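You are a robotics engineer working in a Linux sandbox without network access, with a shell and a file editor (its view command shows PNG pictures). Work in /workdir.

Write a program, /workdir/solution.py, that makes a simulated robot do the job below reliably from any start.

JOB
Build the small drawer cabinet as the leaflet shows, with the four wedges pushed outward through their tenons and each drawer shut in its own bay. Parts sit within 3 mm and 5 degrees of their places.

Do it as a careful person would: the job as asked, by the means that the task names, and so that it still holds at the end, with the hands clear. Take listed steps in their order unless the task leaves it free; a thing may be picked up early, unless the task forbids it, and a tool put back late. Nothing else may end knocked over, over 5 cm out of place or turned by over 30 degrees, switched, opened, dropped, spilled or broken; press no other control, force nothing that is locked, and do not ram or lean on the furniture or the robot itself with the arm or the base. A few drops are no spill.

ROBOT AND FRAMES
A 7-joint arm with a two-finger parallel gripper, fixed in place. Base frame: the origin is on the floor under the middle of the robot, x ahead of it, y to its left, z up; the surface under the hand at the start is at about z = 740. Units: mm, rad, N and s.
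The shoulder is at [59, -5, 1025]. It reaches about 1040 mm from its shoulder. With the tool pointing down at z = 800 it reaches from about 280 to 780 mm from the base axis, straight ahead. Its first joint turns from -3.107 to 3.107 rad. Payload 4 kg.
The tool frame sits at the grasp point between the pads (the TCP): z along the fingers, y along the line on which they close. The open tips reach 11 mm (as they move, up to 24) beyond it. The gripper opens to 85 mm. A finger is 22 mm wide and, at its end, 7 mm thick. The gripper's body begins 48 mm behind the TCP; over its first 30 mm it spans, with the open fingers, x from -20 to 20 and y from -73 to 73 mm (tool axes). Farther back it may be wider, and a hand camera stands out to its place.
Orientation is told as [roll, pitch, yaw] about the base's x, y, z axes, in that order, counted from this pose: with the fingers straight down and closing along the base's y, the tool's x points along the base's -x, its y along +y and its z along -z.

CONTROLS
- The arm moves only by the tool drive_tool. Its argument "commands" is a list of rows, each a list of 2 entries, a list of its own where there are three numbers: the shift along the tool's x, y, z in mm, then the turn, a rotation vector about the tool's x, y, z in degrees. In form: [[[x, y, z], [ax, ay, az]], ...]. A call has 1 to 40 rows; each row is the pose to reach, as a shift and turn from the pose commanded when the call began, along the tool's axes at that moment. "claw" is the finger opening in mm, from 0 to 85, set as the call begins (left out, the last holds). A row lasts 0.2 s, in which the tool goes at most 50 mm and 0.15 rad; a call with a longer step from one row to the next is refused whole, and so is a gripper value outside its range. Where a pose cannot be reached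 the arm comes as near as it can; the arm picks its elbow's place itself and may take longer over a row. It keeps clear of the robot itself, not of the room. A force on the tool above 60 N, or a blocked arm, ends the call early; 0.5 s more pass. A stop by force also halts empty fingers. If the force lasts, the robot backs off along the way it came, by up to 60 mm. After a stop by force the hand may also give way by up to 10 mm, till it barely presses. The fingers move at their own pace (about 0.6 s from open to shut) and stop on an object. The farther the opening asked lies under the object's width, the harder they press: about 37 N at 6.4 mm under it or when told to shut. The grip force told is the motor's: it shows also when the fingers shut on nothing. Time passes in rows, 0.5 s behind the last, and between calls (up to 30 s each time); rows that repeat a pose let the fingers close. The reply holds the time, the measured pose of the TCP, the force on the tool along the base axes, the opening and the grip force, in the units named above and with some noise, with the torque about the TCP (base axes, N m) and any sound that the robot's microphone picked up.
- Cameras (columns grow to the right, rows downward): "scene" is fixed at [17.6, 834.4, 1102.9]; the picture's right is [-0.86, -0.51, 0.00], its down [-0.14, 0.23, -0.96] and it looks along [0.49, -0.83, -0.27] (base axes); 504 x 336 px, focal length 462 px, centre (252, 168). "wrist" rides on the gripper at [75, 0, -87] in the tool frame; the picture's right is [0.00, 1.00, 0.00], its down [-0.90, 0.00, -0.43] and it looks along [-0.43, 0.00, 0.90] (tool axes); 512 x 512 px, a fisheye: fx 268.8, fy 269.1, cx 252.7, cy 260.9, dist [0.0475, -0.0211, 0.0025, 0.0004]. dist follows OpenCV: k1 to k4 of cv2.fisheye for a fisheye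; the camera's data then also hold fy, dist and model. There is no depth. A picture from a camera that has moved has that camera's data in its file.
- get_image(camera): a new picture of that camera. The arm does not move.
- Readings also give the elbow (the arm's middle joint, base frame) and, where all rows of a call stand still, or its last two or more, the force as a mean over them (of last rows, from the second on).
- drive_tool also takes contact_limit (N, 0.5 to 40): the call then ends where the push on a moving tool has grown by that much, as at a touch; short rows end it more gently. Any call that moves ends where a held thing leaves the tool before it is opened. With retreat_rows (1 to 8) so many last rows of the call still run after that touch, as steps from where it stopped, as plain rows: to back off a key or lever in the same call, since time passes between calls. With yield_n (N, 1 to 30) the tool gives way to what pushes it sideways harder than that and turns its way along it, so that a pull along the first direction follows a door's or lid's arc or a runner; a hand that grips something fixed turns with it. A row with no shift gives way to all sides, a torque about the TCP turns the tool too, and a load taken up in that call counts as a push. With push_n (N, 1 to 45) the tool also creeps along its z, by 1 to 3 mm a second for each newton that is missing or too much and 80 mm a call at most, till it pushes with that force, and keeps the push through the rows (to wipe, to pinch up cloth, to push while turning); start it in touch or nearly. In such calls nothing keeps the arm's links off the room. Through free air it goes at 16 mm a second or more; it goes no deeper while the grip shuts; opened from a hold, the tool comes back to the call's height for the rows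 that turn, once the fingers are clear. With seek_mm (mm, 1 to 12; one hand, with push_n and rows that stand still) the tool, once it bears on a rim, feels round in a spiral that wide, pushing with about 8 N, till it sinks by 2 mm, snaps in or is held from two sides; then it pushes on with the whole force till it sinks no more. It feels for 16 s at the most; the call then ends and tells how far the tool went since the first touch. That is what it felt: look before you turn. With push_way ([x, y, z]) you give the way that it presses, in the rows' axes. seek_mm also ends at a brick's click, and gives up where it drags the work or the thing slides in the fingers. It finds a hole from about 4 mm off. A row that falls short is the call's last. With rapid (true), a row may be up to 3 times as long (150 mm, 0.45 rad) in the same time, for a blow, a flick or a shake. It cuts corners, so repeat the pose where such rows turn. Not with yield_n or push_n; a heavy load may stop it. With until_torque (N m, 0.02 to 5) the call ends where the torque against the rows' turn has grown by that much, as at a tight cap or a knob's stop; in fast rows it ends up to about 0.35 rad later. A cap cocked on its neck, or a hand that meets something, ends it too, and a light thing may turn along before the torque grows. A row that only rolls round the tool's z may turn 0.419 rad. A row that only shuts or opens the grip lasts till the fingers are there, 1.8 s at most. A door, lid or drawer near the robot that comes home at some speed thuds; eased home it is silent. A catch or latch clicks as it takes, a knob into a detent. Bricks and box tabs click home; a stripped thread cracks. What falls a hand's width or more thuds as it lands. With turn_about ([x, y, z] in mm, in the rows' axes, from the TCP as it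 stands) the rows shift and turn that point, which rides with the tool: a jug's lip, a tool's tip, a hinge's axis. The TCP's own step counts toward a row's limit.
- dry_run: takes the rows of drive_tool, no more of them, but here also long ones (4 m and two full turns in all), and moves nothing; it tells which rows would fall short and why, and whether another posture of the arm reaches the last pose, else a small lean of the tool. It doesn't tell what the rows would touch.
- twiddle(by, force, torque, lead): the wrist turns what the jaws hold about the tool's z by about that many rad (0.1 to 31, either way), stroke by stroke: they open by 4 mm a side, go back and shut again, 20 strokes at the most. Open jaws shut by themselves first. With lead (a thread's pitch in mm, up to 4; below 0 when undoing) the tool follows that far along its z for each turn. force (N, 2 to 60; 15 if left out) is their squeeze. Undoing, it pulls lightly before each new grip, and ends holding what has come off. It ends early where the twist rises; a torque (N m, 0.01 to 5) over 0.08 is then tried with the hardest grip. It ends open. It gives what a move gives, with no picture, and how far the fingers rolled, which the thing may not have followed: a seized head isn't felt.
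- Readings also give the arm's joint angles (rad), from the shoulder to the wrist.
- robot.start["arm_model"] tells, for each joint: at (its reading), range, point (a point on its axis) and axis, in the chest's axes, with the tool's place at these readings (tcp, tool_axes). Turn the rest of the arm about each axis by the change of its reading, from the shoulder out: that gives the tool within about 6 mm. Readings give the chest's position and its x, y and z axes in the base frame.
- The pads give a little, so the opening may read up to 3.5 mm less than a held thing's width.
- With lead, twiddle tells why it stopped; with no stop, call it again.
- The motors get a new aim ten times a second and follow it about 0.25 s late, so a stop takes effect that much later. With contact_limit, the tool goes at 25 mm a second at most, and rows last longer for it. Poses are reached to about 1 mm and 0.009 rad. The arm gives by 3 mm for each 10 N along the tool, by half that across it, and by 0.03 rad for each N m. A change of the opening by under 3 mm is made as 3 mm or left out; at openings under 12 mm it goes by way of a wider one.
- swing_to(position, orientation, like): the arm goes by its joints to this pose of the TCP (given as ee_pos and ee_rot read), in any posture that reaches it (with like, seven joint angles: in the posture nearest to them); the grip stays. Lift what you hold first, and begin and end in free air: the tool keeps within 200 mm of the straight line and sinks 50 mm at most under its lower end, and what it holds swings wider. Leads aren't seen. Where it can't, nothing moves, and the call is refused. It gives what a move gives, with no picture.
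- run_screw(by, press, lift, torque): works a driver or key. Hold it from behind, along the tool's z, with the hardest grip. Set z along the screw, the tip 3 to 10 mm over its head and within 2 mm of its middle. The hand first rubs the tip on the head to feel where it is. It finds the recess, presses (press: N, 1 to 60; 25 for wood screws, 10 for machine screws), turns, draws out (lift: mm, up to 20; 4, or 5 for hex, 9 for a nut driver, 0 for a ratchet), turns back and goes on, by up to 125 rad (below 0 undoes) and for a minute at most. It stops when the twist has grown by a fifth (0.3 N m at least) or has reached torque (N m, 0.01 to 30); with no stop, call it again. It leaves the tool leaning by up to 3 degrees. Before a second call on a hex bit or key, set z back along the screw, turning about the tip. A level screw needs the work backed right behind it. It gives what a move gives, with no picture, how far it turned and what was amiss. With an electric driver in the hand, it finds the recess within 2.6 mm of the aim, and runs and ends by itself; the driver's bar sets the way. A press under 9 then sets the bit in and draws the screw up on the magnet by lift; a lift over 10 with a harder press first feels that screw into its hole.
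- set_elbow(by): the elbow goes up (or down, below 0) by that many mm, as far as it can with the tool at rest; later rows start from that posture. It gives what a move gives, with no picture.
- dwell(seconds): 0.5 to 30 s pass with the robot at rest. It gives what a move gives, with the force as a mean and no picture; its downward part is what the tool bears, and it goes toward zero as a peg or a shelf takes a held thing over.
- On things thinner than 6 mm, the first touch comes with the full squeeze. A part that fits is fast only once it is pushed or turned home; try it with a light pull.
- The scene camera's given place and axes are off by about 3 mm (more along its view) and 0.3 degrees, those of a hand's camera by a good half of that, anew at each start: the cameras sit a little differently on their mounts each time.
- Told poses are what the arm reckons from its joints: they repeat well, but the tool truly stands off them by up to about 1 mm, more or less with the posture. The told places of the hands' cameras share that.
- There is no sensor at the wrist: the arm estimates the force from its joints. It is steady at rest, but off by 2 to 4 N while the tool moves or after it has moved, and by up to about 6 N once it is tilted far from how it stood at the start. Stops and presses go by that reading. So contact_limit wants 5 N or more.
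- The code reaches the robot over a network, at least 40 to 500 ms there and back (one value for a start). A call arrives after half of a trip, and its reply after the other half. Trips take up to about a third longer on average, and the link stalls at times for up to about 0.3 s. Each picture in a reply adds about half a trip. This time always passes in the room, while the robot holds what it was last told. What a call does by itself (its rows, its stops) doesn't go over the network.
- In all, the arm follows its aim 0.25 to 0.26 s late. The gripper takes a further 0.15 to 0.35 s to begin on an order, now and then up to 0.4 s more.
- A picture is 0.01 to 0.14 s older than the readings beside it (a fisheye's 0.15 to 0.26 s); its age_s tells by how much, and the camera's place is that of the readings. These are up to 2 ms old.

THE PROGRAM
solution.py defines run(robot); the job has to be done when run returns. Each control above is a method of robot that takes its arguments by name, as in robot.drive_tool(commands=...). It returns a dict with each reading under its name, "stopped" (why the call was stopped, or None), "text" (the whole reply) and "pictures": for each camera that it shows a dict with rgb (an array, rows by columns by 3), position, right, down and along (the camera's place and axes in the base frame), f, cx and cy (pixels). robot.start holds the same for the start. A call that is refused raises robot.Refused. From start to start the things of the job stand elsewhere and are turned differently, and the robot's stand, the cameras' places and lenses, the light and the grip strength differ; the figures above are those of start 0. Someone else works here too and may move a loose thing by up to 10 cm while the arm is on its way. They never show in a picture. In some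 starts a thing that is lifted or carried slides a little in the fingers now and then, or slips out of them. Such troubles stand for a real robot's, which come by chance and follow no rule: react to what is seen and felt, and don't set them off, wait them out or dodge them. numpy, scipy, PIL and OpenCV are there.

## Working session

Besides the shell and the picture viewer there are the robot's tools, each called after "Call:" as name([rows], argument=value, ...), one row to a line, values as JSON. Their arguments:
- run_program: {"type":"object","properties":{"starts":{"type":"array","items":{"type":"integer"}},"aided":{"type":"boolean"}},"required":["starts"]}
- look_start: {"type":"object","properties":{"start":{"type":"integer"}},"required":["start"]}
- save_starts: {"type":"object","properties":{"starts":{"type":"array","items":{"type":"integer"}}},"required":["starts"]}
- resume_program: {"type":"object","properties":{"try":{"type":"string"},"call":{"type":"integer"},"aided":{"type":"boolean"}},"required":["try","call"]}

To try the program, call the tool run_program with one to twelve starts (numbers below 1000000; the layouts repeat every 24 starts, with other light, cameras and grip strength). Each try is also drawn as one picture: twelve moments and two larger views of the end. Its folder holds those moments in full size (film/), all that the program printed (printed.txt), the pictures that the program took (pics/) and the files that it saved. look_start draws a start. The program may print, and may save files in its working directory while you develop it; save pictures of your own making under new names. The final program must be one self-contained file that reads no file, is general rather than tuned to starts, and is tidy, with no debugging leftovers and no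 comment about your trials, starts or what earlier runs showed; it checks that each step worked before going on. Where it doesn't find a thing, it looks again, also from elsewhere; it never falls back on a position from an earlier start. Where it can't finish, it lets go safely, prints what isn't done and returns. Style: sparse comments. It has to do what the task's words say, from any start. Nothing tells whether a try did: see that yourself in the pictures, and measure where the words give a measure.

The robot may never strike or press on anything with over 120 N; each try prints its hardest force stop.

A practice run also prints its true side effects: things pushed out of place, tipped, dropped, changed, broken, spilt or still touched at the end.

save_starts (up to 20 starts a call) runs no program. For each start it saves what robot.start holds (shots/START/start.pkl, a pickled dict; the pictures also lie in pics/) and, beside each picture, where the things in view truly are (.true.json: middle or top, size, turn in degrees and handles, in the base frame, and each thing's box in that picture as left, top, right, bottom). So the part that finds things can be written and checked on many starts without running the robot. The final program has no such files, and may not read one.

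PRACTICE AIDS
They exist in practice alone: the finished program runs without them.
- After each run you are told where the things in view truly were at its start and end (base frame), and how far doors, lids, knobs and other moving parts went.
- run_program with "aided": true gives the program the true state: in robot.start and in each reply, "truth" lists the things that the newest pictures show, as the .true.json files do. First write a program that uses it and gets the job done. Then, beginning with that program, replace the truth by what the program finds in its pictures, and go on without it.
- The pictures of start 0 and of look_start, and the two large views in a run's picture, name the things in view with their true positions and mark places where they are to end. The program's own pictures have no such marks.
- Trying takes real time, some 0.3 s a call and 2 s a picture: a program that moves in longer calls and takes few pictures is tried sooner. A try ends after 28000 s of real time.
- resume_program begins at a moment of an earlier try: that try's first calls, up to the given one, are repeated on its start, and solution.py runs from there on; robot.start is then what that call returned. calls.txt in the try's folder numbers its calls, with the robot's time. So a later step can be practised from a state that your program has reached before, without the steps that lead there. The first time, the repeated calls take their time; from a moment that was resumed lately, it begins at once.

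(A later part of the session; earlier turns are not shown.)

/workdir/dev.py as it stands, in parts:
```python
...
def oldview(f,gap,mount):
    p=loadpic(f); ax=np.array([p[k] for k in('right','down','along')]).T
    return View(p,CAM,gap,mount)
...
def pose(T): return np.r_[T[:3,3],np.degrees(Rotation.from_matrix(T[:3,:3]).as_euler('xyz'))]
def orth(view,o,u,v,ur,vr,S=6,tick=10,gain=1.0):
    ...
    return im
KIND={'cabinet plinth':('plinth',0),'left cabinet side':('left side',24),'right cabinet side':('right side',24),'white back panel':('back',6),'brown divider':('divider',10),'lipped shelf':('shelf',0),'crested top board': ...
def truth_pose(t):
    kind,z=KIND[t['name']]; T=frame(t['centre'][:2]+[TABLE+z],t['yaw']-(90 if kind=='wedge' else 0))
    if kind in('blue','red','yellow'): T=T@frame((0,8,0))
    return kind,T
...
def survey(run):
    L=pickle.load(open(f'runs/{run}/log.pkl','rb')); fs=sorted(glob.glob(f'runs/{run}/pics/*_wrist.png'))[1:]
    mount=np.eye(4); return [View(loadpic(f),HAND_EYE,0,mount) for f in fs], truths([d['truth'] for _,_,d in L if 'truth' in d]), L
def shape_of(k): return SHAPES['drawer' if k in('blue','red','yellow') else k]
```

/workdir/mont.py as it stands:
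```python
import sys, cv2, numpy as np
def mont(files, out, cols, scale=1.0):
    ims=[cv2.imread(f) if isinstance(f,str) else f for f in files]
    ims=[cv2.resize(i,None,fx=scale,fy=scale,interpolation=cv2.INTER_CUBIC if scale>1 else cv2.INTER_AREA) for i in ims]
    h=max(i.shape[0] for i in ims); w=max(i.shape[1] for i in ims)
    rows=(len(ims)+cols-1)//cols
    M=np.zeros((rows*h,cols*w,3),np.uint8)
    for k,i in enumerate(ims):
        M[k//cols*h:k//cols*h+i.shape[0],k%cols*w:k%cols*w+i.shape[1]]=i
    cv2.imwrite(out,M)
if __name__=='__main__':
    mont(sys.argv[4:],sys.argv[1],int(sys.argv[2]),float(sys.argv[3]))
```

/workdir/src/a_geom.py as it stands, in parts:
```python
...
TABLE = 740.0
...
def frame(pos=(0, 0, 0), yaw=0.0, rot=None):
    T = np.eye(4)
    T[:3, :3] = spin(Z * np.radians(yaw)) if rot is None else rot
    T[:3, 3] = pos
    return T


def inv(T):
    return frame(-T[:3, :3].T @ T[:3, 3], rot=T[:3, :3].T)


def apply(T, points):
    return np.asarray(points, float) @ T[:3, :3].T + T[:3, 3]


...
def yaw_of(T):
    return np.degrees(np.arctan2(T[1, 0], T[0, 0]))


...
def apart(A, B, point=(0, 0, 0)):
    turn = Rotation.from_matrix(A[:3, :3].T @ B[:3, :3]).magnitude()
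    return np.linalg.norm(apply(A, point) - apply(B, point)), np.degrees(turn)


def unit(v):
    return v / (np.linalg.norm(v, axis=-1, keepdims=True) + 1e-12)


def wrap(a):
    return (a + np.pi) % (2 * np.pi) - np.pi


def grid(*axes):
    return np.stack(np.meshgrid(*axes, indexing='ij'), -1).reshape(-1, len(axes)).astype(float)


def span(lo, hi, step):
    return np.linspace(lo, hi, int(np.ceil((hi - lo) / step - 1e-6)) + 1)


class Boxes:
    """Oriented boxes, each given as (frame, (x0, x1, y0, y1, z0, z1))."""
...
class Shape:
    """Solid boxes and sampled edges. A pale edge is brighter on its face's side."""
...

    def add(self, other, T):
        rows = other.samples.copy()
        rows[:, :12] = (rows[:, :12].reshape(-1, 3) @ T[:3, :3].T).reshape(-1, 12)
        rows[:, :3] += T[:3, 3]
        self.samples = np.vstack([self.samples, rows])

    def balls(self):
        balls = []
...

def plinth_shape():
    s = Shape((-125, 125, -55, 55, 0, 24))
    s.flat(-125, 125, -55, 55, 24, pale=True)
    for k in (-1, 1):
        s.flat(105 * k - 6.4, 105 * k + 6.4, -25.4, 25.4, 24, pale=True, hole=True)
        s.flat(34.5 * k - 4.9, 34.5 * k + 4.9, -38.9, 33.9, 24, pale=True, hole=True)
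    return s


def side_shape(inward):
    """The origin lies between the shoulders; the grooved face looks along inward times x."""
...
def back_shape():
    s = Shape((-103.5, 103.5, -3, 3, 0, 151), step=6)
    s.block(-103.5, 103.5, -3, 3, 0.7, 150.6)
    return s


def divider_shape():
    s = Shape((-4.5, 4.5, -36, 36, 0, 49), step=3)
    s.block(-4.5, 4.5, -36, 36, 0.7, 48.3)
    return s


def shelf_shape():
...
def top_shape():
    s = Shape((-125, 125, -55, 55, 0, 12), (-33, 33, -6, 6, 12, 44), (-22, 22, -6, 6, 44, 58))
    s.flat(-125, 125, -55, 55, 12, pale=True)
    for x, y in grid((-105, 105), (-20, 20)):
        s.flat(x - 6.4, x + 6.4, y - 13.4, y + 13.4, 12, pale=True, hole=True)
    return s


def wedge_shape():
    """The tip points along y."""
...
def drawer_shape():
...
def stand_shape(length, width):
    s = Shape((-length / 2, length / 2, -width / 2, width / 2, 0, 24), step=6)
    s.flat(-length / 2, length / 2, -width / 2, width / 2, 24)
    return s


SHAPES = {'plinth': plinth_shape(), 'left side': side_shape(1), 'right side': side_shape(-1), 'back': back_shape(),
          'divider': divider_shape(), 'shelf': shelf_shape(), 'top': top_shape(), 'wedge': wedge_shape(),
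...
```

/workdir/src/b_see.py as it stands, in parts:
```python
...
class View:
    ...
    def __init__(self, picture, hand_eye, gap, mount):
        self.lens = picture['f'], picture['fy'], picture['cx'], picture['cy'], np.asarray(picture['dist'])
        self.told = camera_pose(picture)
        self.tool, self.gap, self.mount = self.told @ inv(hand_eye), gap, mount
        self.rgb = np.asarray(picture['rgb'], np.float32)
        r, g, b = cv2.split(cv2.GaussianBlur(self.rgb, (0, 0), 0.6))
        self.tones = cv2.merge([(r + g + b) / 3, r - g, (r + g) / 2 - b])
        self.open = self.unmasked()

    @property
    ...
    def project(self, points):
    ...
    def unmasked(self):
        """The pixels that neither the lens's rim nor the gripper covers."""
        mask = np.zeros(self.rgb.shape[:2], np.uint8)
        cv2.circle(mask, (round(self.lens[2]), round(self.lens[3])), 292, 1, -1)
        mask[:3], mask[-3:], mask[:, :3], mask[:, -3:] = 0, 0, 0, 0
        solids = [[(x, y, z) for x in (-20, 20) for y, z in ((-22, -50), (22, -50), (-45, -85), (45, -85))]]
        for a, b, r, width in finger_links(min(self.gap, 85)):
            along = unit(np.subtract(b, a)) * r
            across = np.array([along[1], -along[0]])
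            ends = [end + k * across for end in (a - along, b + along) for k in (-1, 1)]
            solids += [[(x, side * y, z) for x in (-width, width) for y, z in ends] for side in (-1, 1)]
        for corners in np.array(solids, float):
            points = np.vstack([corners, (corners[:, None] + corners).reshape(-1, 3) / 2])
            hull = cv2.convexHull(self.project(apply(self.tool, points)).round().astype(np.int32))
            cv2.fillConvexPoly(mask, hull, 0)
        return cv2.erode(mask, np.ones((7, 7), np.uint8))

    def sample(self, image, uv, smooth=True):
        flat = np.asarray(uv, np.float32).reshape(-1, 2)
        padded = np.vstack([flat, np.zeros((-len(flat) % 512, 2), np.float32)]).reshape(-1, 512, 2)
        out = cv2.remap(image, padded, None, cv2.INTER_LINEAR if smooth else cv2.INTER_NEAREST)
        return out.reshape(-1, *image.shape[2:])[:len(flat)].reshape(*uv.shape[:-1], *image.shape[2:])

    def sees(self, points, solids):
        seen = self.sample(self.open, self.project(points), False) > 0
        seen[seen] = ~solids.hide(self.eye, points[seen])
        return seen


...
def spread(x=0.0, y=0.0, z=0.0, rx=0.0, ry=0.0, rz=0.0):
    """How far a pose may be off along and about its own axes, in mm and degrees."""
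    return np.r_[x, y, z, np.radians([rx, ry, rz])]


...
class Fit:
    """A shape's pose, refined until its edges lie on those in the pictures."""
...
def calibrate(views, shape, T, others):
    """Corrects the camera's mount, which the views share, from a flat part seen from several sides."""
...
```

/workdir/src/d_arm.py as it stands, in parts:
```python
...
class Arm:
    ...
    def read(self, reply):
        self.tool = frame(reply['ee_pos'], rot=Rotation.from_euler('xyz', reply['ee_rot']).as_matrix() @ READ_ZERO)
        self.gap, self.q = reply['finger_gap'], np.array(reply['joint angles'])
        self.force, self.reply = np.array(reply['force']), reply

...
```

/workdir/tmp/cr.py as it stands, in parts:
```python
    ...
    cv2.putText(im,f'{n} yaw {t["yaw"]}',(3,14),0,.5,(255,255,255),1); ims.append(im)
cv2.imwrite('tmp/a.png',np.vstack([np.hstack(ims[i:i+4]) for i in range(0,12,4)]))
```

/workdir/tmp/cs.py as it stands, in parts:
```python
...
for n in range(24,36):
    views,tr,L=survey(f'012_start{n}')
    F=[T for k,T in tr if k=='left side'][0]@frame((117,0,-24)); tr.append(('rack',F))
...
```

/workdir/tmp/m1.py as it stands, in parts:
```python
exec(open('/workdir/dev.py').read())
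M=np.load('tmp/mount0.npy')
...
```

```bash
cd /workdir && cat > tmp/cs2.py <<'E'
from dev import *
def feats(v):
    r,g,b=cv2.split(np.log(cv2.GaussianBlur(v.rgb,(0,0),0.8)+4)); return cv2.merge([g,r-g,g-b])
def table(v):
    f=feats(v)
    P=grid(span(-900,900,15),span(-900,900,15),[TABLE]); r=np.hypot(P[:,0],P[:,1]); P=P[(r>450)&(r<900)&(np.linalg.norm(P-v.eye,axis=1)<650)]
    uv=v.project(P); s=v.sample(f,uv)[v.sample(v.open,uv,False)>0]
    w=np.array([0.15,0.03,0.03])
    c=s[::len(s)//150]; d=np.exp(-0.5*(((c[:,None]-s)/w)**2).sum(-1)); k=d.sum(1).argmax()
    return d[k]@s/d[k].sum()
ims=[]
for n in range(24,36):
    views,tr,L=survey(f'012_start{n}')
    ts=np.array([table(v) for v in views[:9]]); print(n,np.median(ts,0),np.ptp(ts,axis=0),ts[:,0])
    if n in(28,30,33):
        v=views[6]; f=feats(v)-np.median(ts,0)
        row=[v.rgb[:,:,::-1].astype(np.uint8)]+[cv2.applyColorMap(np.clip(128+f[...,k]*g,0,255).astype(np.uint8),cv2.COLORMAP_JET) for k,g in((0,150),(1,400),(2,400))]
        ims.append(np.hstack(row)[:330])
cv2.imwrite('tmp/a.png',cv2.resize(np.vstack(ims),None,fx=.85,fy=.85,interpolation=cv2.INTER_AREA))
E
./r tmp/cs2.py
```

```text
24 [ 4.76 -0.01  0.08] [0.43 0.17 0.39] [4.85 4.76 4.8  4.79 4.61 4.42 4.72 4.69 4.83]
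25 [ 4.88 -0.18  0.03] [0.19 0.01 0.01] [4.88 4.95 4.96 4.88 4.78 4.87 4.76 4.91 4.9 ]
26 [ 4.85 -0.05  0.08] [0.27 0.01 0.  ] [4.85 4.91 4.85 4.87 4.79 4.73 4.82 4.87 5.  ]
27 [ 4.86 -0.05  0.08] [0.17 0.01 0.  ] [4.89 4.95 4.83 4.9  4.81 4.8  4.79 4.86 4.9 ]
28 [4.55 0.03 0.11] [0.38 0.02 0.  ] [4.55 4.72 4.56 4.43 4.53 4.36 4.52 4.55 4.75]
29 [ 4.9  -0.04  0.08] [0.2  0.01 0.01] [4.91 4.97 4.88 4.9  4.86 4.9  4.9  4.96 5.07]
30 [ 4.44 -0.07  0.06] [0.16 0.01 0.01] [4.51 4.51 4.44 4.35 4.43 4.36 4.38 4.44 4.49]
31 [4.98 0.   0.07] [0.4  0.01 0.04] [4.89 5.01 5.02 4.83 4.62 4.96 4.98 4.98 5.01]
32 [ 4.73 -0.02  0.06] [0.21 0.01 0.  ] [4.71 4.74 4.75 4.66 4.66 4.73 4.7  4.78 4.87]
33 [ 4.87 -0.03  0.08] [0.27 0.   0.01] [4.89 4.99 4.98 4.87 4.72 4.72 4.82 4.78 4.93]
34 [ 4.59 -0.05  0.1 ] [0.32 0.   0.01] [4.57 4.76 4.64 4.6  4.44 4.51 4.55 4.59 4.64]
35 [4.87 0.03 0.09] [0.27 0.01 0.01] [4.89 4.96 4.87 4.96 4.87 4.74 4.82 4.81 5.01]
```

View /workdir/tmp/a.png

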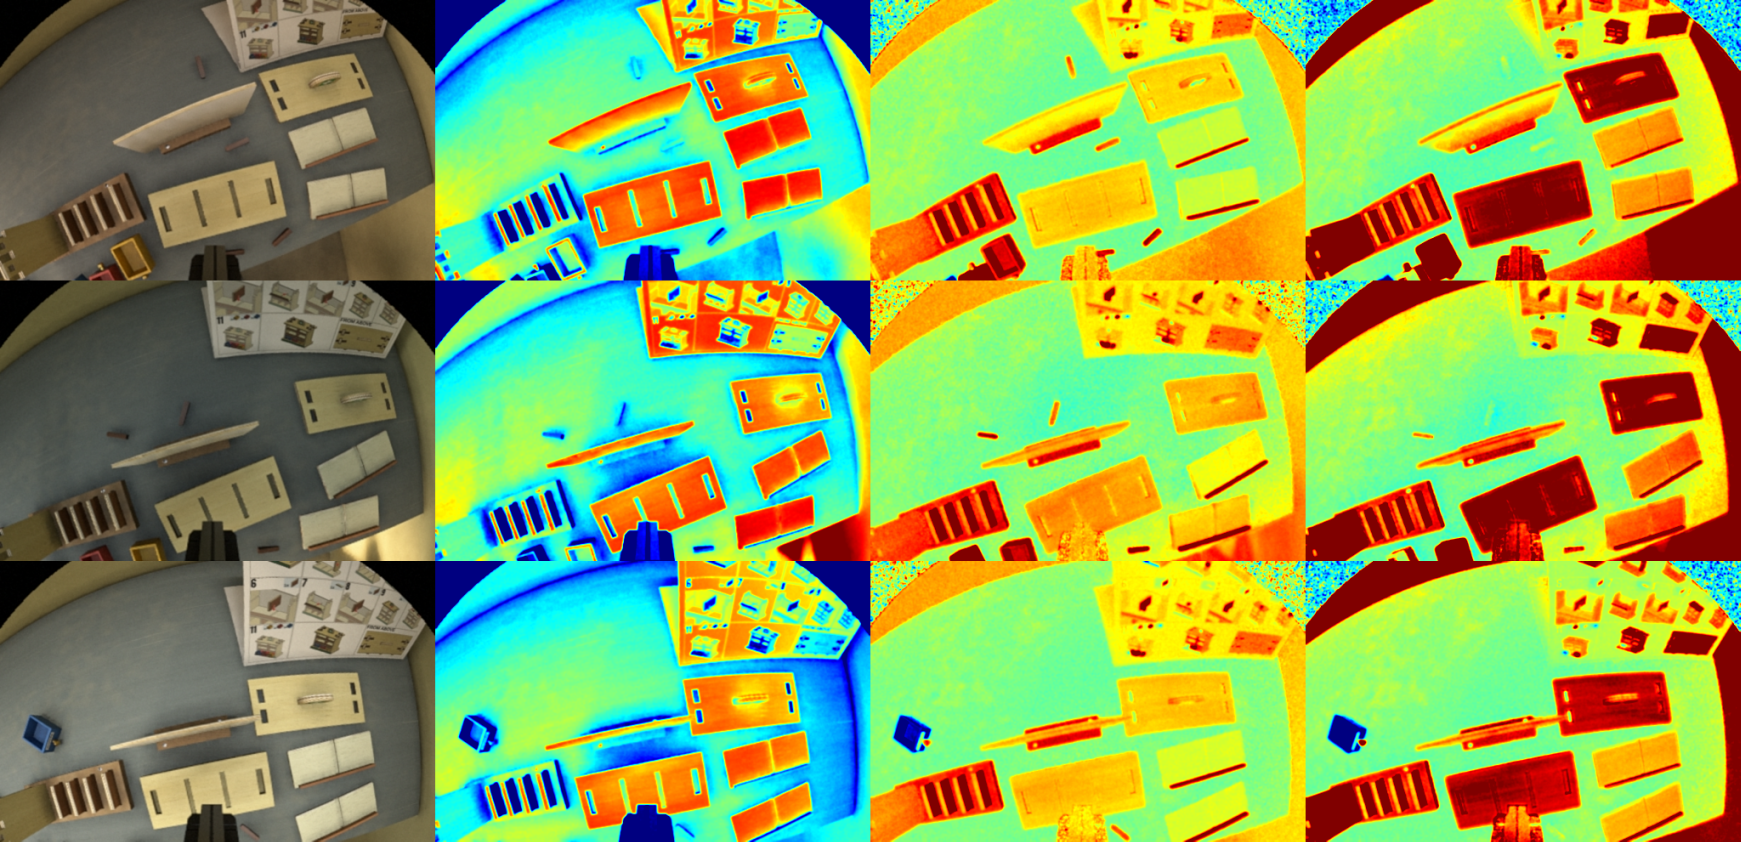

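```bash
cd /workdir && cat > tmp/fu.py <<'E'
from dev import *
ims=[]
for n in range(24,36):
    views,tr,L=survey(f'012_start{n}')
    F=[T for k,T in tr if k=='left side'][0]@frame((117,0,-24))
    xs,ys=span(-600,900,3),span(-300,540,3)[::-1]
    P=apply(F,grid(ys,xs,[0])[:,[1,0,2]]); best=np.full(len(P),1e9); out=np.zeros((len(P),3))
    for v in views[:9]:
        uv=v.project(P); d=np.linalg.norm(P-v.eye,axis=1); ok=(v.sample(v.open,uv,False)>0)&(d<best)
        out[ok]=v.sample(v.rgb,uv)[ok]; best[ok]=d[ok]
    im=np.clip(out*130/np.median(out[best<1e8]),0,255).reshape(len(ys),len(xs),3)[:,:,::-1].astype(np.uint8).copy()
    for x in range(-500,900,100):
        for y in range(-200,600,100): cv2.drawMarker(im,((x+600)//3,(540-y)//3),(255,0,255) if x or y else (0,255,255),0,4,1)
    cv2.putText(im,str(n),(3,14),0,.5,(255,255,255),1); ims.append(im)
cv2.imwrite('tmp/a.png',np.vstack([np.hstack(ims[i:i+3]) for i in range(0,12,3)]))
E
./r tmp/fu.py
```

```text
(no output)
```

View /workdir/tmp/a.png

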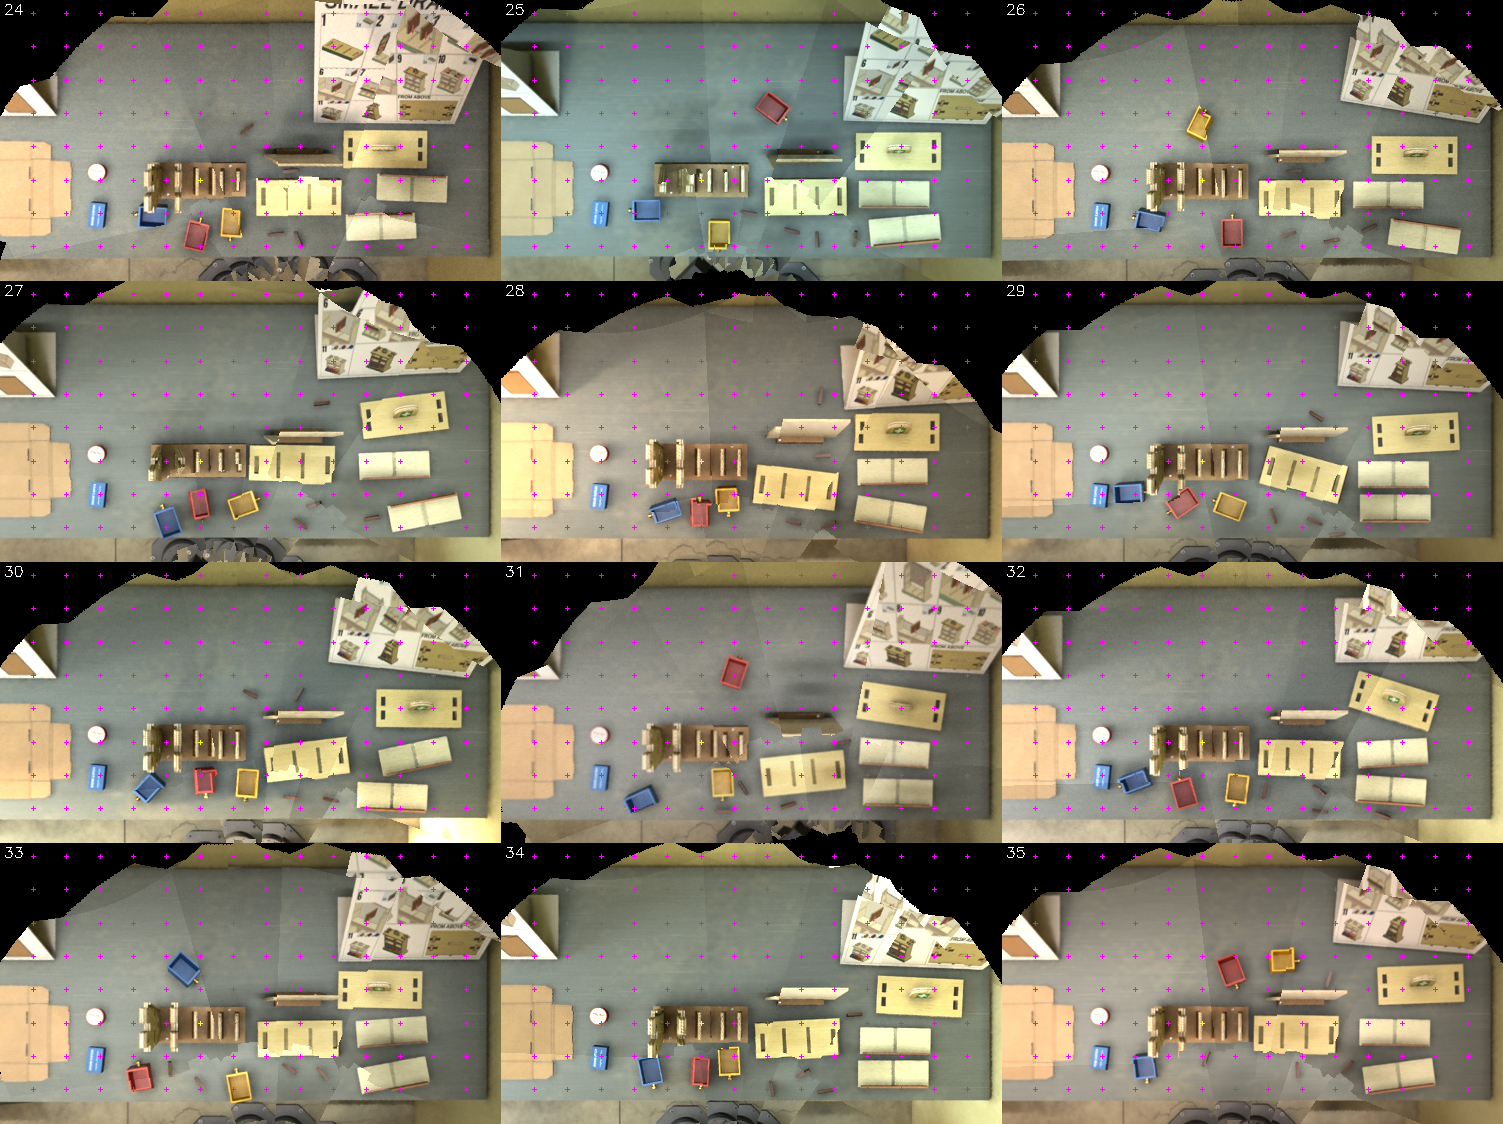

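```bash
cd /workdir && python3 - <<'E'
s=open('src/a_geom.py').read()
s=s.replace('''    def add(self, other, T):
        rows = other.samples.copy()
        rows[:, :12] = (rows[:, :12].reshape(-1, 3) @ T[:3, :3].T).reshape(-1, 12)
        rows[:, :3] += T[:3, 3]
        self.samples = np.vstack([self.samples, rows])

''','')
s=s.replace('''def plinth_shape():''','''def joined(*pieces):
    """One shape from pieces given as (shape, place), none of them turned."""
    s = Shape(*[np.add(box, np.repeat(place, 2)) for shape, place in pieces for box in shape.boxes])
    s.samples = np.vstack([shape.samples + np.r_[place, np.zeros(10)] for shape, place in pieces])
    return s


def plinth_shape():''')
i=s.index("SHAPES = {")
s=s[:i]+'''DRAWERS = ('blue drawer', 'red drawer', 'yellow drawer')
SHAPES = {'plinth': plinth_shape(), 'left side': side_shape(1), 'right side': side_shape(-1), 'back': back_shape(),
          'divider': divider_shape(), 'shelf': shelf_shape(), 'top': top_shape(), 'wedge': wedge_shape(),
          'rack': stand_shape(280, 104), 'holder': stand_shape(140, 40), **dict.fromkeys(DRAWERS, drawer_shape())}
RACKED = [('left side', (-117, 0, 24)), ('right side', (-67, 0, 24)), ('back', (295, 73, 6)),
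          *[('divider', (x, 0, 10)) for x in (-15, 29, 73, 117)]]
SHAPES['kit'] = joined(*[(SHAPES[kind], place) for kind, place in
                         [('rack', (0, 0, 0)), ('holder', (295, 73, 0))] + RACKED])
'''
open('src/a_geom.py','w').write(s)

s=open('src/b_see.py').read()
s=s.replace('''        self.open = self.unmasked()
''','''        r, g, b = (np.log(cv2.GaussianBlur(c, (0, 0), 0.6) + 4) for c in (r, g, b))
        self.hues = cv2.merge([g, r - g, g - b])
        self.open = self.unmasked()
''')
s=s.replace('''        for corners in np.array(solids, float):
            points = np.vstack([corners, (corners[:, None] + corners).reshape(-1, 3) / 2])
            hull = cv2.convexHull(self.project(apply(self.tool, points)).round().astype(np.int32))
            cv2.fillConvexPoly(mask, hull, 0)
        return cv2.erode(mask, np.ones((7, 7), np.uint8))
''','''        return cv2.erode(self.paint(mask, apply(self.tool, solids)), np.ones((7, 7), np.uint8))

    def paint(self, mask, solids):
        """Clears the mask where the solids show, each given by eight corners."""
        solids = solids[(apply(inv(self.camera), solids)[..., 2] > 0).any(1)]
        for uv in self.project((solids[:, :, None] + solids[:, None]).reshape(-1, 64, 3) / 2):
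            cv2.fillConvexPoly(mask, cv2.convexHull(uv.round().astype(np.int32)), 0)
        return mask

    def beside(self, boxes):
        """The pixels that show none of the boxes."""
        solids = []
        for T, box in boxes:
            cuts = [span(lo - 1.5, hi + 1.5, 80) for lo, hi in np.reshape(box, (3, 2))]
            solids += [apply(T, grid(*piece)) for piece in itertools.product(*[zip(c, c[1:]) for c in cuts])]
        return self.paint(self.open.copy(), np.reshape(solids, (-1, 8, 3)))
''')
open('src/b_see.py','w').write(s)
E
cat > src/c_find.py <<'E'


# ---------------------------------------------------------------- finding things

def table_hue(views):
    """The commonest colour where the table should be."""
    points = grid(span(-900, 900, 15), span(-900, 900, 15), [TABLE])
    points = points[np.abs(np.hypot(points[:, 0], points[:, 1]) - 680) < 220]
    hues = []
    for view in views:
        uv = view.project(points[np.linalg.norm(points - view.eye, axis=1) < 650])
        hues += list(view.sample(view.hues, uv)[view.sample(view.open, uv, False) > 0])
    hues = np.array(hues)
    tried = hues[::len(hues) // 150]
    alike = np.exp(-0.5 * (((tried[:, None] - hues) / (0.15, 0.03, 0.03)) ** 2).sum(-1))
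    weight = alike[alike.sum(1).argmax()]
    return weight @ hues / weight.sum()


def likeness(colour, hues):
    """From -1 to 1, for hues taken against the table's: brightness, red over green, green over blue."""
    light, red, yellow = np.moveaxis(hues, -1, 0)
    tests = {'pale': [(yellow - 0.075) / 0.03, (light + yellow - 0.15) / 0.2, (0.21 - red) / 0.04],
             'brown': [(red - 0.16) / 0.04, (0.45 - red) / 0.08, (0.45 - yellow) / 0.1],
             'dark': [(red - 0.09) / 0.05, (0.5 - red) / 0.08, (0.25 - yellow) / 0.05, (0.3 - light) / 0.1],
             'blue': [(-red - 0.07) / 0.05, (-yellow - 0.12) / 0.08],
             'red': [(red - 0.42) / 0.08, (0.35 - yellow) / 0.1],
             'yellow': [(yellow - 0.54) / 0.08],
             'green': [(-red - 0.03) / 0.06, yellow / 0.05],
             'table': [(0.06 - np.abs(red)) / 0.02, (0.2 - np.abs(yellow)) / 0.02, (0.35 - light - yellow) / 0.1]}
    return np.clip(np.min(tests[colour], 0), -1, 1)


# colour, the outline's height, length and width, and the turns in which that outline looks the same
OUTLINES = {'kit': ('brown', 24, 280, 104, (0, 180)), 'plinth': ('pale', 24, 250, 110, (0, 180)),
            'top': ('pale', 12, 250, 110, (0,)), 'shelf': ('pale', 9, 207, 76, (0, 180)),
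            'wedge': ('dark', 9, 12, 48, (0, 180)),
            **{name: (name.split()[0], 25, 62, 82, (0, 90, 180, 270)) for name in DRAWERS}}


class Finder:
    """Looks for things by their colours and outlines, and proves them by their edges."""

    def __init__(self, views):
        self.table = table_hue(views)

    def colour_at(self, views, colour, points, known):
        """The likeness at the points, mostly from the nearest view; 0 where none shows them."""
        total, weights = np.zeros(len(points)), np.full(len(points), 1e-4)
        for view in views:
            distance = np.linalg.norm(points - view.eye, axis=1)
            near = np.flatnonzero(distance < 760)
            if len(near):
                uv = view.project(points[near])
                weight = (400 / distance[near]) ** 6 * view.sample(view.beside(known), uv, False)
                total[near] += weight * likeness(colour, view.sample(view.hues, uv) - self.table)
                weights[near] += weight
        return total / weights

    def outlines(self, views, kind, area, known, count):
        colour, height, length, width, _ = OUTLINES[kind]
        T, (x0, x1, y0, y1) = area
        cell = float(np.clip(min(length, width) / 20, 2, 5))
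        xs, ys = np.arange(x0, x1, cell), np.arange(y0, y1, cell)
        image = self.colour_at(views, colour, apply(T, grid(xs, ys, [height])), known)
        image = image.reshape(len(xs), len(ys)).astype(np.float32)
        reach = int(np.hypot(length, width) / 2 / cell) + 5
        offsets = grid(*[np.arange(-reach, reach + 1) * cell] * 2, [0])
        yaws, scores = np.arange(0, 180, 10 if length < 100 else 5), []
        for yaw in yaws:
            outside = (np.abs(apply(frame(yaw=-yaw), offsets)[:, :2]) - (length / 2, width / 2)).max(1)
            inner, ring = outside < -1, (outside > 2) & (outside < 10)
            kernel = (inner / inner.sum() - ring / ring.sum()).reshape(2 * reach + 1, -1)
            scores.append(cv2.filter2D(image, -1, kernel.astype(np.float32), borderType=cv2.BORDER_CONSTANT) / 2)
        best, turn, found = np.max(scores, 0), np.argmax(scores, 0), []
        for _ in range(count):
            i, j = np.unravel_index(best.argmax(), best.shape)
            if best[i, j] > 0.3:
                found.append((best[i, j], T @ frame((xs[i], ys[j], 0), yaws[turn[i, j]])))
            cv2.circle(best, (int(j), int(i)), int(0.4 * max(length, width) / cell), -1, -1)
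        return found

    def front(self, views, T, known):
        """From -1 to 1: how well the plinth's green edge agrees with this pose."""
        solids, votes = Boxes([(T, b) for b in SHAPES['plinth'].boxes] + known), [0.0]
        for view, side in itertools.product(views, (-1, 1)):
            points = apply(T, grid(span(-110, 110, 20), [55 * side], [11]))
            points = points[view.sees(points, solids) & (unit(view.eye - points) @ T[:3, 1] * side > 0.18)]
            if len(points):
                votes += list(-side * likeness('green', view.sample(view.hues, view.project(points)) - self.table))
        return np.sum(votes) / (len(votes) + 3)

    def prove(self, views, kind, T, known, reach=12.0):
        """The best fit near a pose, in any of the turns that its outline leaves open."""
        shape, solids = SHAPES[kind], Boxes(known)
        corners = apply(T, grid(*np.linspace(shape.lo, shape.hi, 4).T[:2], [OUTLINES[kind][1]]))
        worth = [view.sees(corners, solids).mean() ** 2 / np.linalg.norm(view.eye - T[:3, 3]) for view in views]
        views = [views[k] for k in np.argsort(worth)[::-1][:3] if worth[k] >= 0.45 * max(worth)]
        limits = spread(reach, reach, 0, 0, 0, 14 if OUTLINES[kind][2] < 100 else 5)
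        fits = [Fit(views, shape, T @ frame(yaw=turn), limits, known) for turn in OUTLINES[kind][4]]
        fits.sort(key=lambda fit: -fit.score - (0.3 * self.front(views, fit.T, known) if kind == 'plinth' else 0))
        fits[0].lead = fits[0].score - fits[1].score if fits[1:] else 1.0
        return fits[0]

    def find(self, views, kind, area, known, count=3):
        fits = []
        for worth, T in self.outlines(views, kind, area, known, count):
            fit = self.prove(views, kind, T, known)
            fit.worth = worth  # dbg
            fits.append(fit)
        return sorted(fits, key=lambda fit: -fit.score)
E
python3 - <<'E'
s=open('/workdir/dev.py').read()
s=s.replace("('blue',0)","('blue drawer',0)").replace("('red',0)","('red drawer',0)").replace("('yellow',0)","('yellow drawer',0)").replace("if kind in('blue','red','yellow')","if kind in DRAWERS").replace("SHAPES['drawer' if k in('blue','red','yellow') else k]","SHAPES[k]")
open('/workdir/dev.py','w').write(s)
E
cat > tmp/det.py <<'E'
from dev import *
for n in map(int,sys.argv[1:]):
    views,tr,L=survey(f'012_start{n}'); views=views[:9]
    F=[T for k,T in tr if k=='left side'][0]@frame((117,0,-24)); tr.append(('kit',F))
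    t0=time.time(); fd=Finder(views); known=[]; area=(frame((0,0,TABLE)),(-300,1100,-700,1000))
    for kind,need in [('kit',1),('plinth',1),('top',1),('shelf',2)]+[(d,1) for d in DRAWERS]+[('wedge',4)]:
        t1=time.time(); fits=fd.find(views if kind!='kit' else views[:4],kind,area,known,need+2)
        def err(f):
            c=[(apart(T,f.T)[0],np.degrees(wrap(np.radians(yaw_of(f.T)-yaw_of(T))))) for k,T in tr if k==kind]
            return '%.0fmm %.0f°'%min(c) if c else '-'
        print(n,kind,'%.1fs'%(time.time()-t1),' | '.join(f'{f.worth:.2f} {f.score:.2f} l{f.lead:.2f} {err(f)}' for f in fits))
        for f in fits[:need]: known+=[(f.T,b) for b in SHAPES[kind].boxes]
        if kind=='kit': area=(fits[0].T,(-280,865,-235,400))
        if kind=='plinth':
            T,s=calibrate(views,SHAPES[kind],fits[0].T,known[:-1]); print('  cal',round(s,2),pose(views[0].mount),pose(T)[2])
E
./r tmp/det.py 28 33
```

```text
28 kit 1.2s 0.68 0.64 l0.39 1mm -0° | 0.45 0.18 l0.09 529mm 3° | 0.36 0.11 l0.02 424mm -84°
28 plinth 0.6s 0.86 0.72 l0.02 3mm -0° | 0.89 0.32 l-0.00 329mm 7° | 0.55 0.16 l0.05 250mm -2°
  cal 0.91 [-0.35 -0.97 -2.75 -0.06  0.11 -0.24] 740.1404811671507
28 top 0.4s 0.92 0.93 l1.00 2mm 0° | 0.58 0.22 l1.00 132mm 1° | 0.58 0.20 l1.00 257mm -9°
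28 shelf 0.8s 0.91 0.74 l0.30 2mm -0° | 0.93 0.68 l0.24 2mm -0° | 0.45 0.38 l0.21 71mm -0° | 0.48 0.33 l0.12 68mm -0°
28 blue drawer 1.2s 0.81 0.72 l0.09 3mm -0° | 0.43 0.39 l0.05 21mm 1° | 0.40 0.36 l0.06 23mm -180°
28 red drawer 1.2s 0.46 0.72 l0.08 102mm 108° | 0.77 0.67 l0.03 2mm 0° | 0.36 0.25 l0.00 515mm -1°
28 yellow drawer 1.3s 0.46 0.72 l0.08 - | 0.54 0.68 l0.03 - | 0.36 0.25 l0.00 -
28 wedge 1.0s 0.93 0.77 l0.12 2mm 0° | 0.89 0.74 l0.17 2mm 0° | 0.92 0.71 l0.07 2mm 1° | 0.56 0.71 l0.08 2mm 1° | 0.93 0.67 l0.05 2mm 2° | 0.55 0.53 l0.08 10mm -178°
33 kit 0.8s 0.61 0.60 l0.36 5mm -0° | 0.48 0.10 l0.03 479mm 55°
33 plinth 0.7s 0.84 0.79 l0.02 5mm -1° | 0.89 0.28 l0.00 271mm 178° | 0.54 0.12 l0.01 258mm 6°
  cal 0.89 [ 0.33  1.56  1.15  0.    0.45 -0.12] 740.0841279064445
33 top 0.4s 0.94 0.91 l1.00 3mm -0° | 0.54 0.20 l1.00 145mm 5° | 0.56 0.10 l1.00 269mm 8°
33 shelf 0.8s 0.90 0.74 l0.31 3mm -0° | 0.89 0.66 l0.21 3mm -0° | 0.46 0.38 l0.25 67mm -0° | 0.45 0.31 l0.14 67mm -0°
33 blue drawer 1.2s 0.75 0.70 l0.03 4mm 1° | 0.45 0.46 l0.07 15mm -179° | 0.37 0.24 l0.01 641mm 142°
33 red drawer 1.2s 0.71 0.72 l0.02 - | 0.44 0.71 l0.04 - | 0.37 0.24 l0.01 -
33 yellow drawer 1.3s 0.53 0.77 l0.09 - | 0.44 0.71 l0.04 - | 0.37 0.24 l0.01 -
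33 wedge 0.9s 0.97 0.75 l0.06 3mm 1° | 0.94 0.74 l0.11 3mm 1° | 0.93 0.72 l0.06 4mm 0° | 0.92 0.71 l0.06 2mm -0° | 0.54 0.68 l0.27 3mm -179° | 0.55 0.58 l0.13 12mm 1°
```

```bash
cd /workdir && cat > tmp/cs3.py <<'E'
from dev import *
for n in range(24,36):
    views,tr,L=survey(f'012_start{n}'); views=views[:9]; fd=Finder(views); out=[]
    for k,T in tr:
        if k in DRAWERS:
            S=[];K=[]
            for v in views:
                if np.linalg.norm(v.eye-T[:3,3])<520:
                    P=apply(T,grid(span(-22,22,8),span(-30,30,8),[25])); uv=v.project(P); S+=list(v.sample(v.hues,uv)[v.sample(v.open,uv,False)>0]-fd.table)
            S=np.array(S); out.append(f'{k[0]} a{np.percentile(S[:,1],[10,50,90])} b{np.percentile(S[:,2],[10,50,90])}')
    print(n,' '.join(out).replace('  ',' '))
E
./r tmp/cs3.py
```

```text
24 b a[-0.32 -0.16 -0.11] b[-0.47 -0.34 -0.31] r a[0.47 0.57 0.92] b[-0.04 -0.01 0.09]
25 b a[-0.36 -0.13 -0.11] b[-0.46 -0.31 -0.28]
26 b a[-0.35 -0.14 -0.12] b[-0.46 -0.32 -0.3 ] r a[0.51 0.57 1.05] b[-0.03 -0.01 0.12] y a[0.24 0.25 0.42] b[0.59 0.63 1.74]
27 b a[-0.41 -0.14 -0.11] b[-0.49 -0.34 -0.31] r a[0.48 0.56 1.11] b[-0.04 -0.03 0.16]
28 b a[-0.32 -0.15 -0.12] b[-0.46 -0.34 -0.3 ] r a[0.47 0.59 1. ] b[-0.04 -0.  0.14]
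29 b a[-0.26 -0.17 -0.14] b[-0.44 -0.33 -0.31] r a[0.45 0.53 0.7 ] b[-0.03 -0.02 0.03]
30 b a[-0.36 -0.17 -0.15] b[-0.44 -0.37 -0.34] r a[0.52 0.65 1.12] b[-0.07 -0.  0.15]
31 b a[-0.47 -0.2 -0.15] b[-0.57 -0.36 -0.32] r a[0.6 0.73 1.14] b[-0.02 0.02 0.17]
32 b a[-0.46 -0.18 -0.13] b[-0.54 -0.38 -0.35] r a[0.52 0.58 0.88] b[-0.07 -0.04 0.07]
33 b a[-0.44 -0.21 -0.18] b[-0.53 -0.38 -0.36]
34 b a[-0.37 -0.16 -0.11] b[-0.52 -0.36 -0.31] r a[0.5 0.59 1. ] b[-0.05 -0.03 0.12]
35 b a[-0.28 -0.15 -0.12] b[-0.44 -0.34 -0.31] r a[0.58 0.68 1. ] b[-0.02 0.  0.11]
```

```bash
cd /workdir && cat > tmp/kn.py <<'E'
from dev import *
mount=np.load('tmp/mount0.npy'); c=[]
for name,T in (('blue drawer',frame((474,407,TABLE),176)),('red drawer',frame((415,269,TABLE),77))):
    T=T@frame((0,8,0))
    for f in glob.glob('runs/00[5-8]_start0/pics/*_wrist.png'):
        d=json.load(open(f[:-4]+'.json')); e=np.array(d['position']); k=apply(T,(0,-50,17)); w=k-e
        if np.linalg.norm(w)<260 and unit(w)@d['along']>0.8: c.append((np.linalg.norm(w),f,name,T))
c.sort(key=lambda x:x[0]); ims=[]
for d,f,name,T in c[:6]:
    v=oldview(f,85,mount); fit=Fit([v],SHAPES[name],T,spread(4,4,0,0,0,3)); T=fit.T
    print(f,name,round(d),round(fit.score,2),apply(inv(T),v.eye))
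    ims.append(orth(v,apply(T,(0,0,17)),T[:3,0],T[:3,1],(-20,20),(-65,-25),S=6,gain=1.4))
cv2.imwrite('tmp/a.png',np.hstack(ims))
E
./r tmp/kn.py
```

```text
runs/005_start0/pics/066_wrist.png red drawer 149 0.86 [-75.86  15.17 130.58]
runs/005_start0/pics/110_wrist.png red drawer 221 0.81 [-82.44  46.32 200.03]
runs/005_start0/pics/113_wrist.png red drawer 253 0.77 [-156.44  116.41  129.56]
```

View /workdir/tmp/a.png

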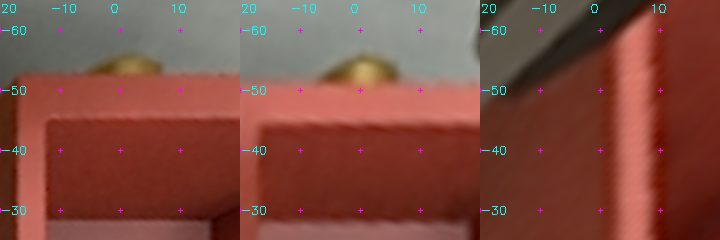

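```bash
cd /workdir && python3 - <<'E'
s=open('src/c_find.py').read()
s=s.replace("""             'blue': [(-red - 0.07) / 0.05, (-yellow - 0.12) / 0.08],
             'red': [(red - 0.42) / 0.08, (0.35 - yellow) / 0.1],
             'yellow': [(yellow - 0.54) / 0.08],
""","""             'blue': [(-red - 0.04) / 0.05, (-yellow - 0.15) / 0.08],
             'red': [(red - 0.37) / 0.06, (0.35 - yellow) / 0.1],
             'yellow': [(yellow - 0.46) / 0.08],
             'brass': [(yellow - 0.25) / 0.15],
""")
s=s.replace("""for name in DRAWERS}}

""","""for name in DRAWERS}}

# what shows a part's front: its colour, where it lies and which way it looks
MARKS = {'plinth': ('green', grid(span(-110, 110, 20), [-55], [11]), -Y),
         'shelf': ('brown', grid(span(-80, 80, 20), [-36], [23]), Z),
         **dict.fromkeys(DRAWERS, ('brass', grid((-2, 2), (-51, -48), [23.5]), Z))}

""")
i=s.index("    def front("); j=s.index("    def prove(")
s=s[:i]+'''    def marked(self, views, kind, T, known):
        """From -1 to 1: how well the mark on the part's front agrees with this pose."""
        if kind not in MARKS:
            return 0.0
        colour, points, normal = MARKS[kind]
        points, solids, votes = apply(T, points), Boxes([(T, b) for b in SHAPES[kind].boxes] + known), []
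        for view in views:
            seen = points[view.sees(points, solids) & (unit(view.eye - points) @ T[:3, :3] @ normal > 0.18)]
            if len(seen):
                votes += list(likeness(colour, view.sample(view.hues, view.project(seen)) - self.table))
        return np.sum(votes) / (len(votes) + 2)

'''+s[j:]
s=s.replace('''        fits.sort(key=lambda fit: -fit.score - (0.3 * self.front(views, fit.T, known) if kind == 'plinth' else 0))
        fits[0].lead = fits[0].score - fits[1].score if fits[1:] else 1.0
        return fits[0]
''','''        merits = [fit.score + 0.15 * self.marked(views, kind, fit.T, known) for fit in fits]
        fit = fits[np.argmax(merits)]
        fit.lead = np.diff(sorted(merits + [0]))[-1]
        return fit
''')
s=s.replace("image = image.reshape(len(xs), len(ys)).astype(np.float32)","image = np.maximum(image, 0).reshape(len(xs), len(ys)).astype(np.float32)")
s=s.replace("borderType=cv2.BORDER_CONSTANT) / 2)","borderType=cv2.BORDER_CONSTANT))")
s=s.replace("if best[i, j] > 0.3:","if best[i, j] > 0.25:")
s=s.replace("int(0.4 * max(length, width) / cell), -1, -1)","int(0.75 * min(max(length, width), 100) / cell), -1, -1)")
open('src/c_find.py','w').write(s)
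s=open('tmp/det.py').read()
s=s.replace("need+2","need+1").replace("""        print(n,kind,'%.1fs'%(time.time()-t1),' | '.join(f'{f.worth:.2f} {f.score:.2f} l{f.lead:.2f} {err(f)}' for f in fits))""","""        g=fits[:need]; bad=[err(f) for f in g if err(f)!='-' and (float(err(f).split('mm')[0])>6 or abs(float(err(f).split()[1][:-1]))>4) and not(kind=='top' and abs(float(err(f).split()[1][:-1]))>170)]
        o.append(f'{kind[:3]} '+('MISS ' if len(g)<need else '')+(f'{min(f.worth for f in g):.2f}/{min(f.score for f in g):.2f}/{min(f.lead for f in g):.2f}'.replace('0.','.') if g else '')+(f'({fits[need].worth:.2f}/{fits[need].score:.2f})'.replace('0.','.') if fits[need:] else '')+(str(bad) if bad else ''))""")
s=s.replace("t0=time.time();","o=[]; t0=time.time();").replace("; print('  cal',round(s,2),pose(views[0].mount),pose(T)[2])","")
s+="    print(n,'%.0fs'%(time.time()-t0),' '.join(o),flush=True)\n"
open('tmp/det.py','w').write(s)
E
(./r tmp/det.py 24 25 26 27 28 29 > tmp/o1 2>&1 & ./r tmp/det.py 30 31 32 33 34 35 > tmp/o2 2>&1; wait); cat tmp/o1 tmp/o2
```

```text
24 9s kit .55/.48/.28(.65/.10) pli .97/.66/.02(.87/.25) top .93/.88/.88(.54/.21) she .86/.69/.53(.49/.36) blu .91/.56/.10 red .89/.58/.19 yel .49/.58/.25 wed .85/.68/.11(.89/.63)['675mm -151°']
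25 9s kit .49/.67/.41(.53/.06) pli .97/.67/.11(.89/.32)['3mm 180°'] top .93/.87/.87(.54/.18) she .92/.66/.50(.49/.36) blu .98/.64/.09 red .93/.59/.26 yel .86/.68/.31 wed .88/.65/.02(.57/.51)
26 8s kit .54/.40/.20(.58/.12) pli .97/.86/.03(.90/.35) top .93/.94/.94(.55/.25) she .88/.72/.54(.49/.40) blu .96/.47/.04 red .88/.74/.17 yel .89/.70/.35 wed .86/.66/.03(.59/.56)
27 7s kit .48/.63/.37(.49/.07) pli .95/.75/.03(.88/.34) top .86/.93/.93(.55/.12)['8mm 0°'] she .91/.54/.43(.51/.38) blu .95/.59/.20 red .82/.57/.25 yel .51/.72/.27 wed .91/.69/.00(.52/.37)['7mm 1°']
28 8s kit .56/.64/.42(.53/.15) pli .91/.72/.02(.92/.32) top .95/.93/.93(.54/.34) she .90/.68/.51(.50/.35) blu .97/.72/.19 red .81/.67/.27 yel .67/.68/.25 wed .87/.68/.05(.74/.43)
29 6s kit .56/.62/.40(.53/.20) pli .94/.67/.02(.88/.34) top .87/.90/.90(.51/.18) she .91/.74/.57(.48/.43) blu .94/.65/.17 red .84/.69/.24 yel .52/.66/.24 wed .84/.58/.00(.59/.27)['1mm 179°', '2mm 180°']
30 8s kit .55/.56/.35(.58/.11) pli .85/.76/.03(.92/.34) top .96/.94/.94(.58/.22) she .90/.72/.53(.52/.39) blu .95/.72/.17 red .79/.74/.31 yel .64/.77/.31 wed .71/.69/.03(.63/.30)
31 8s kit .41/.59/.35(.30/.26) pli .93/.88/.03(.84/.23) top .90/.79/.79(.51/.30) she .74/.70/.52(.49/.38) blu .89/.60/.10 red .94/.64/.23 yel .47/.63/.18 wed .88/.70/.02(.54/.40)
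32 4s kit .53/.19/.03(.51/.09)['519mm 179°'] pli .51/.11/.11(.52/.07)['681mm -88°'] top .50/.05/.05(.63/.04)['1117mm -76°'] she .34/.08/.00(.56/.05)['907mm 3°', '1140mm -55°'] blu .53/.23/.00['107mm 155°'] red MISS  yel MISS  wed MISS .28/.26/.01['649mm -166°', '695mm -164°']
33 8s kit .51/.60/.43(.66/.07) pli .95/.79/.02(.89/.28) top .95/.91/.91(.54/.32) she .83/.66/.49(.48/.36) blu .93/.70/.25 red .75/.72/.18 yel .72/.77/.19 wed .88/.71/.05(.58/.41)
34 8s kit .56/.74/.50(.50/.18) pli .85/.96/.03(.88/.36) top .86/.97/.97(.56/.22) she .94/.78/.59(.51/.39) blu .95/.73/.21 red .81/.76/.27 yel .56/.79/.38 wed .80/.73/.08(.72/.48)
35 8s kit .53/.65/.38(.51/.08) pli .96/.88/.03(.88/.35) top .93/.91/.91(.54/.17) she .91/.66/.50(.49/.33) blu .95/.69/.18 red .91/.66/.26 yel .93/.68/.24 wed .74/.66/.08(.64/.38)
```

```bash
cd /workdir && cat > tmp/gr.py <<'E'
from dev import *
for n in (24,25,28,30,33):
    views,tr,L=survey(f'012_start{n}'); views=views[:9]; fd=Finder(views)
    T=[T for k,T in tr if k=='plinth'][0]; T=fd.prove(views,'plinth',T,[]).T; T,s=calibrate(views,SHAPES['plinth'],T,[])
    for v in views:
        for side in(-1,1):
            P=apply(T,grid(span(-110,110,20),[55*side],[11])); f=unit(v.eye-P)@T[:3,1]*side; ok=v.sees(P,Boxes([(T,SHAPES['plinth'].boxes[0])]))&(f>0.15)
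            if ok.sum()>3: print(n,side,round(f[ok].mean(),2),np.median(v.sample(v.hues,v.project(P[ok]))-fd.table,0),end='; ')
    print()
views,tr,L=survey(f'012_start24'); views=views[:9]; fd=Finder(views); F=[T for k,T in tr if k=='left side'][0]@frame((117,0,-24))
known=[(T,b) for k,T in tr for b in SHAPES[k].boxes if k!='wedge']+[(F,b) for b in SHAPES['kit'].boxes]
for f in fd.find(views,'wedge',(F,(-280,865,-235,400)),known,6): print(pose(inv(F)@f.T),f.worth,f.score,f.count)
E
./r tmp/gr.py
```

```text
24 1 0.27 [-0.68  0.17  0.34]; 24 1 0.23 [-0.56  0.14  0.31]; 
25 1 0.22 [-0.22 -0.06  0.28]; 25 -1 0.2 [-0.63  0.08  0.25]; 25 -1 0.32 [-0.72  0.13  0.25]; 25 -1 0.24 [-0.69  0.08  0.24]; 
28 1 0.17 [0.12 0.12 0.23]; 28 1 0.17 [-0.08  0.12  0.23]; 28 1 0.31 [-0.12  0.16  0.26]; 
30 -1 0.3 [-0.23 -0.16  0.42]; 30 1 0.18 [-0.38  0.11  0.25]; 
33 -1 0.16 [-0.06 -0.02  0.25]; 33 -1 0.25 [-0.38 -0.07  0.33]; 
[845.4  387.53   0.     0.     0.   120.94] 0.85861564 0.7855226417002034 31
[139.04 153.13   0.     0.     0.   -50.34] 0.8767857 0.7103512825669206 193
[273.18  30.02   0.     0.     0.   -87.99] 0.8816508 0.6254836432194492 217
[ 225.34 -160.1     0.      0.      0.     94.81] 0.8287776 0.5158587452666609 217
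[ 292.08 -176.93    0.      0.      0.     20.97] 0.6860852 0.41725179634396975 217
[811.58 381.22   0.     0.     0.    87.25] 0.59706223 0.3212254667237821 67
```

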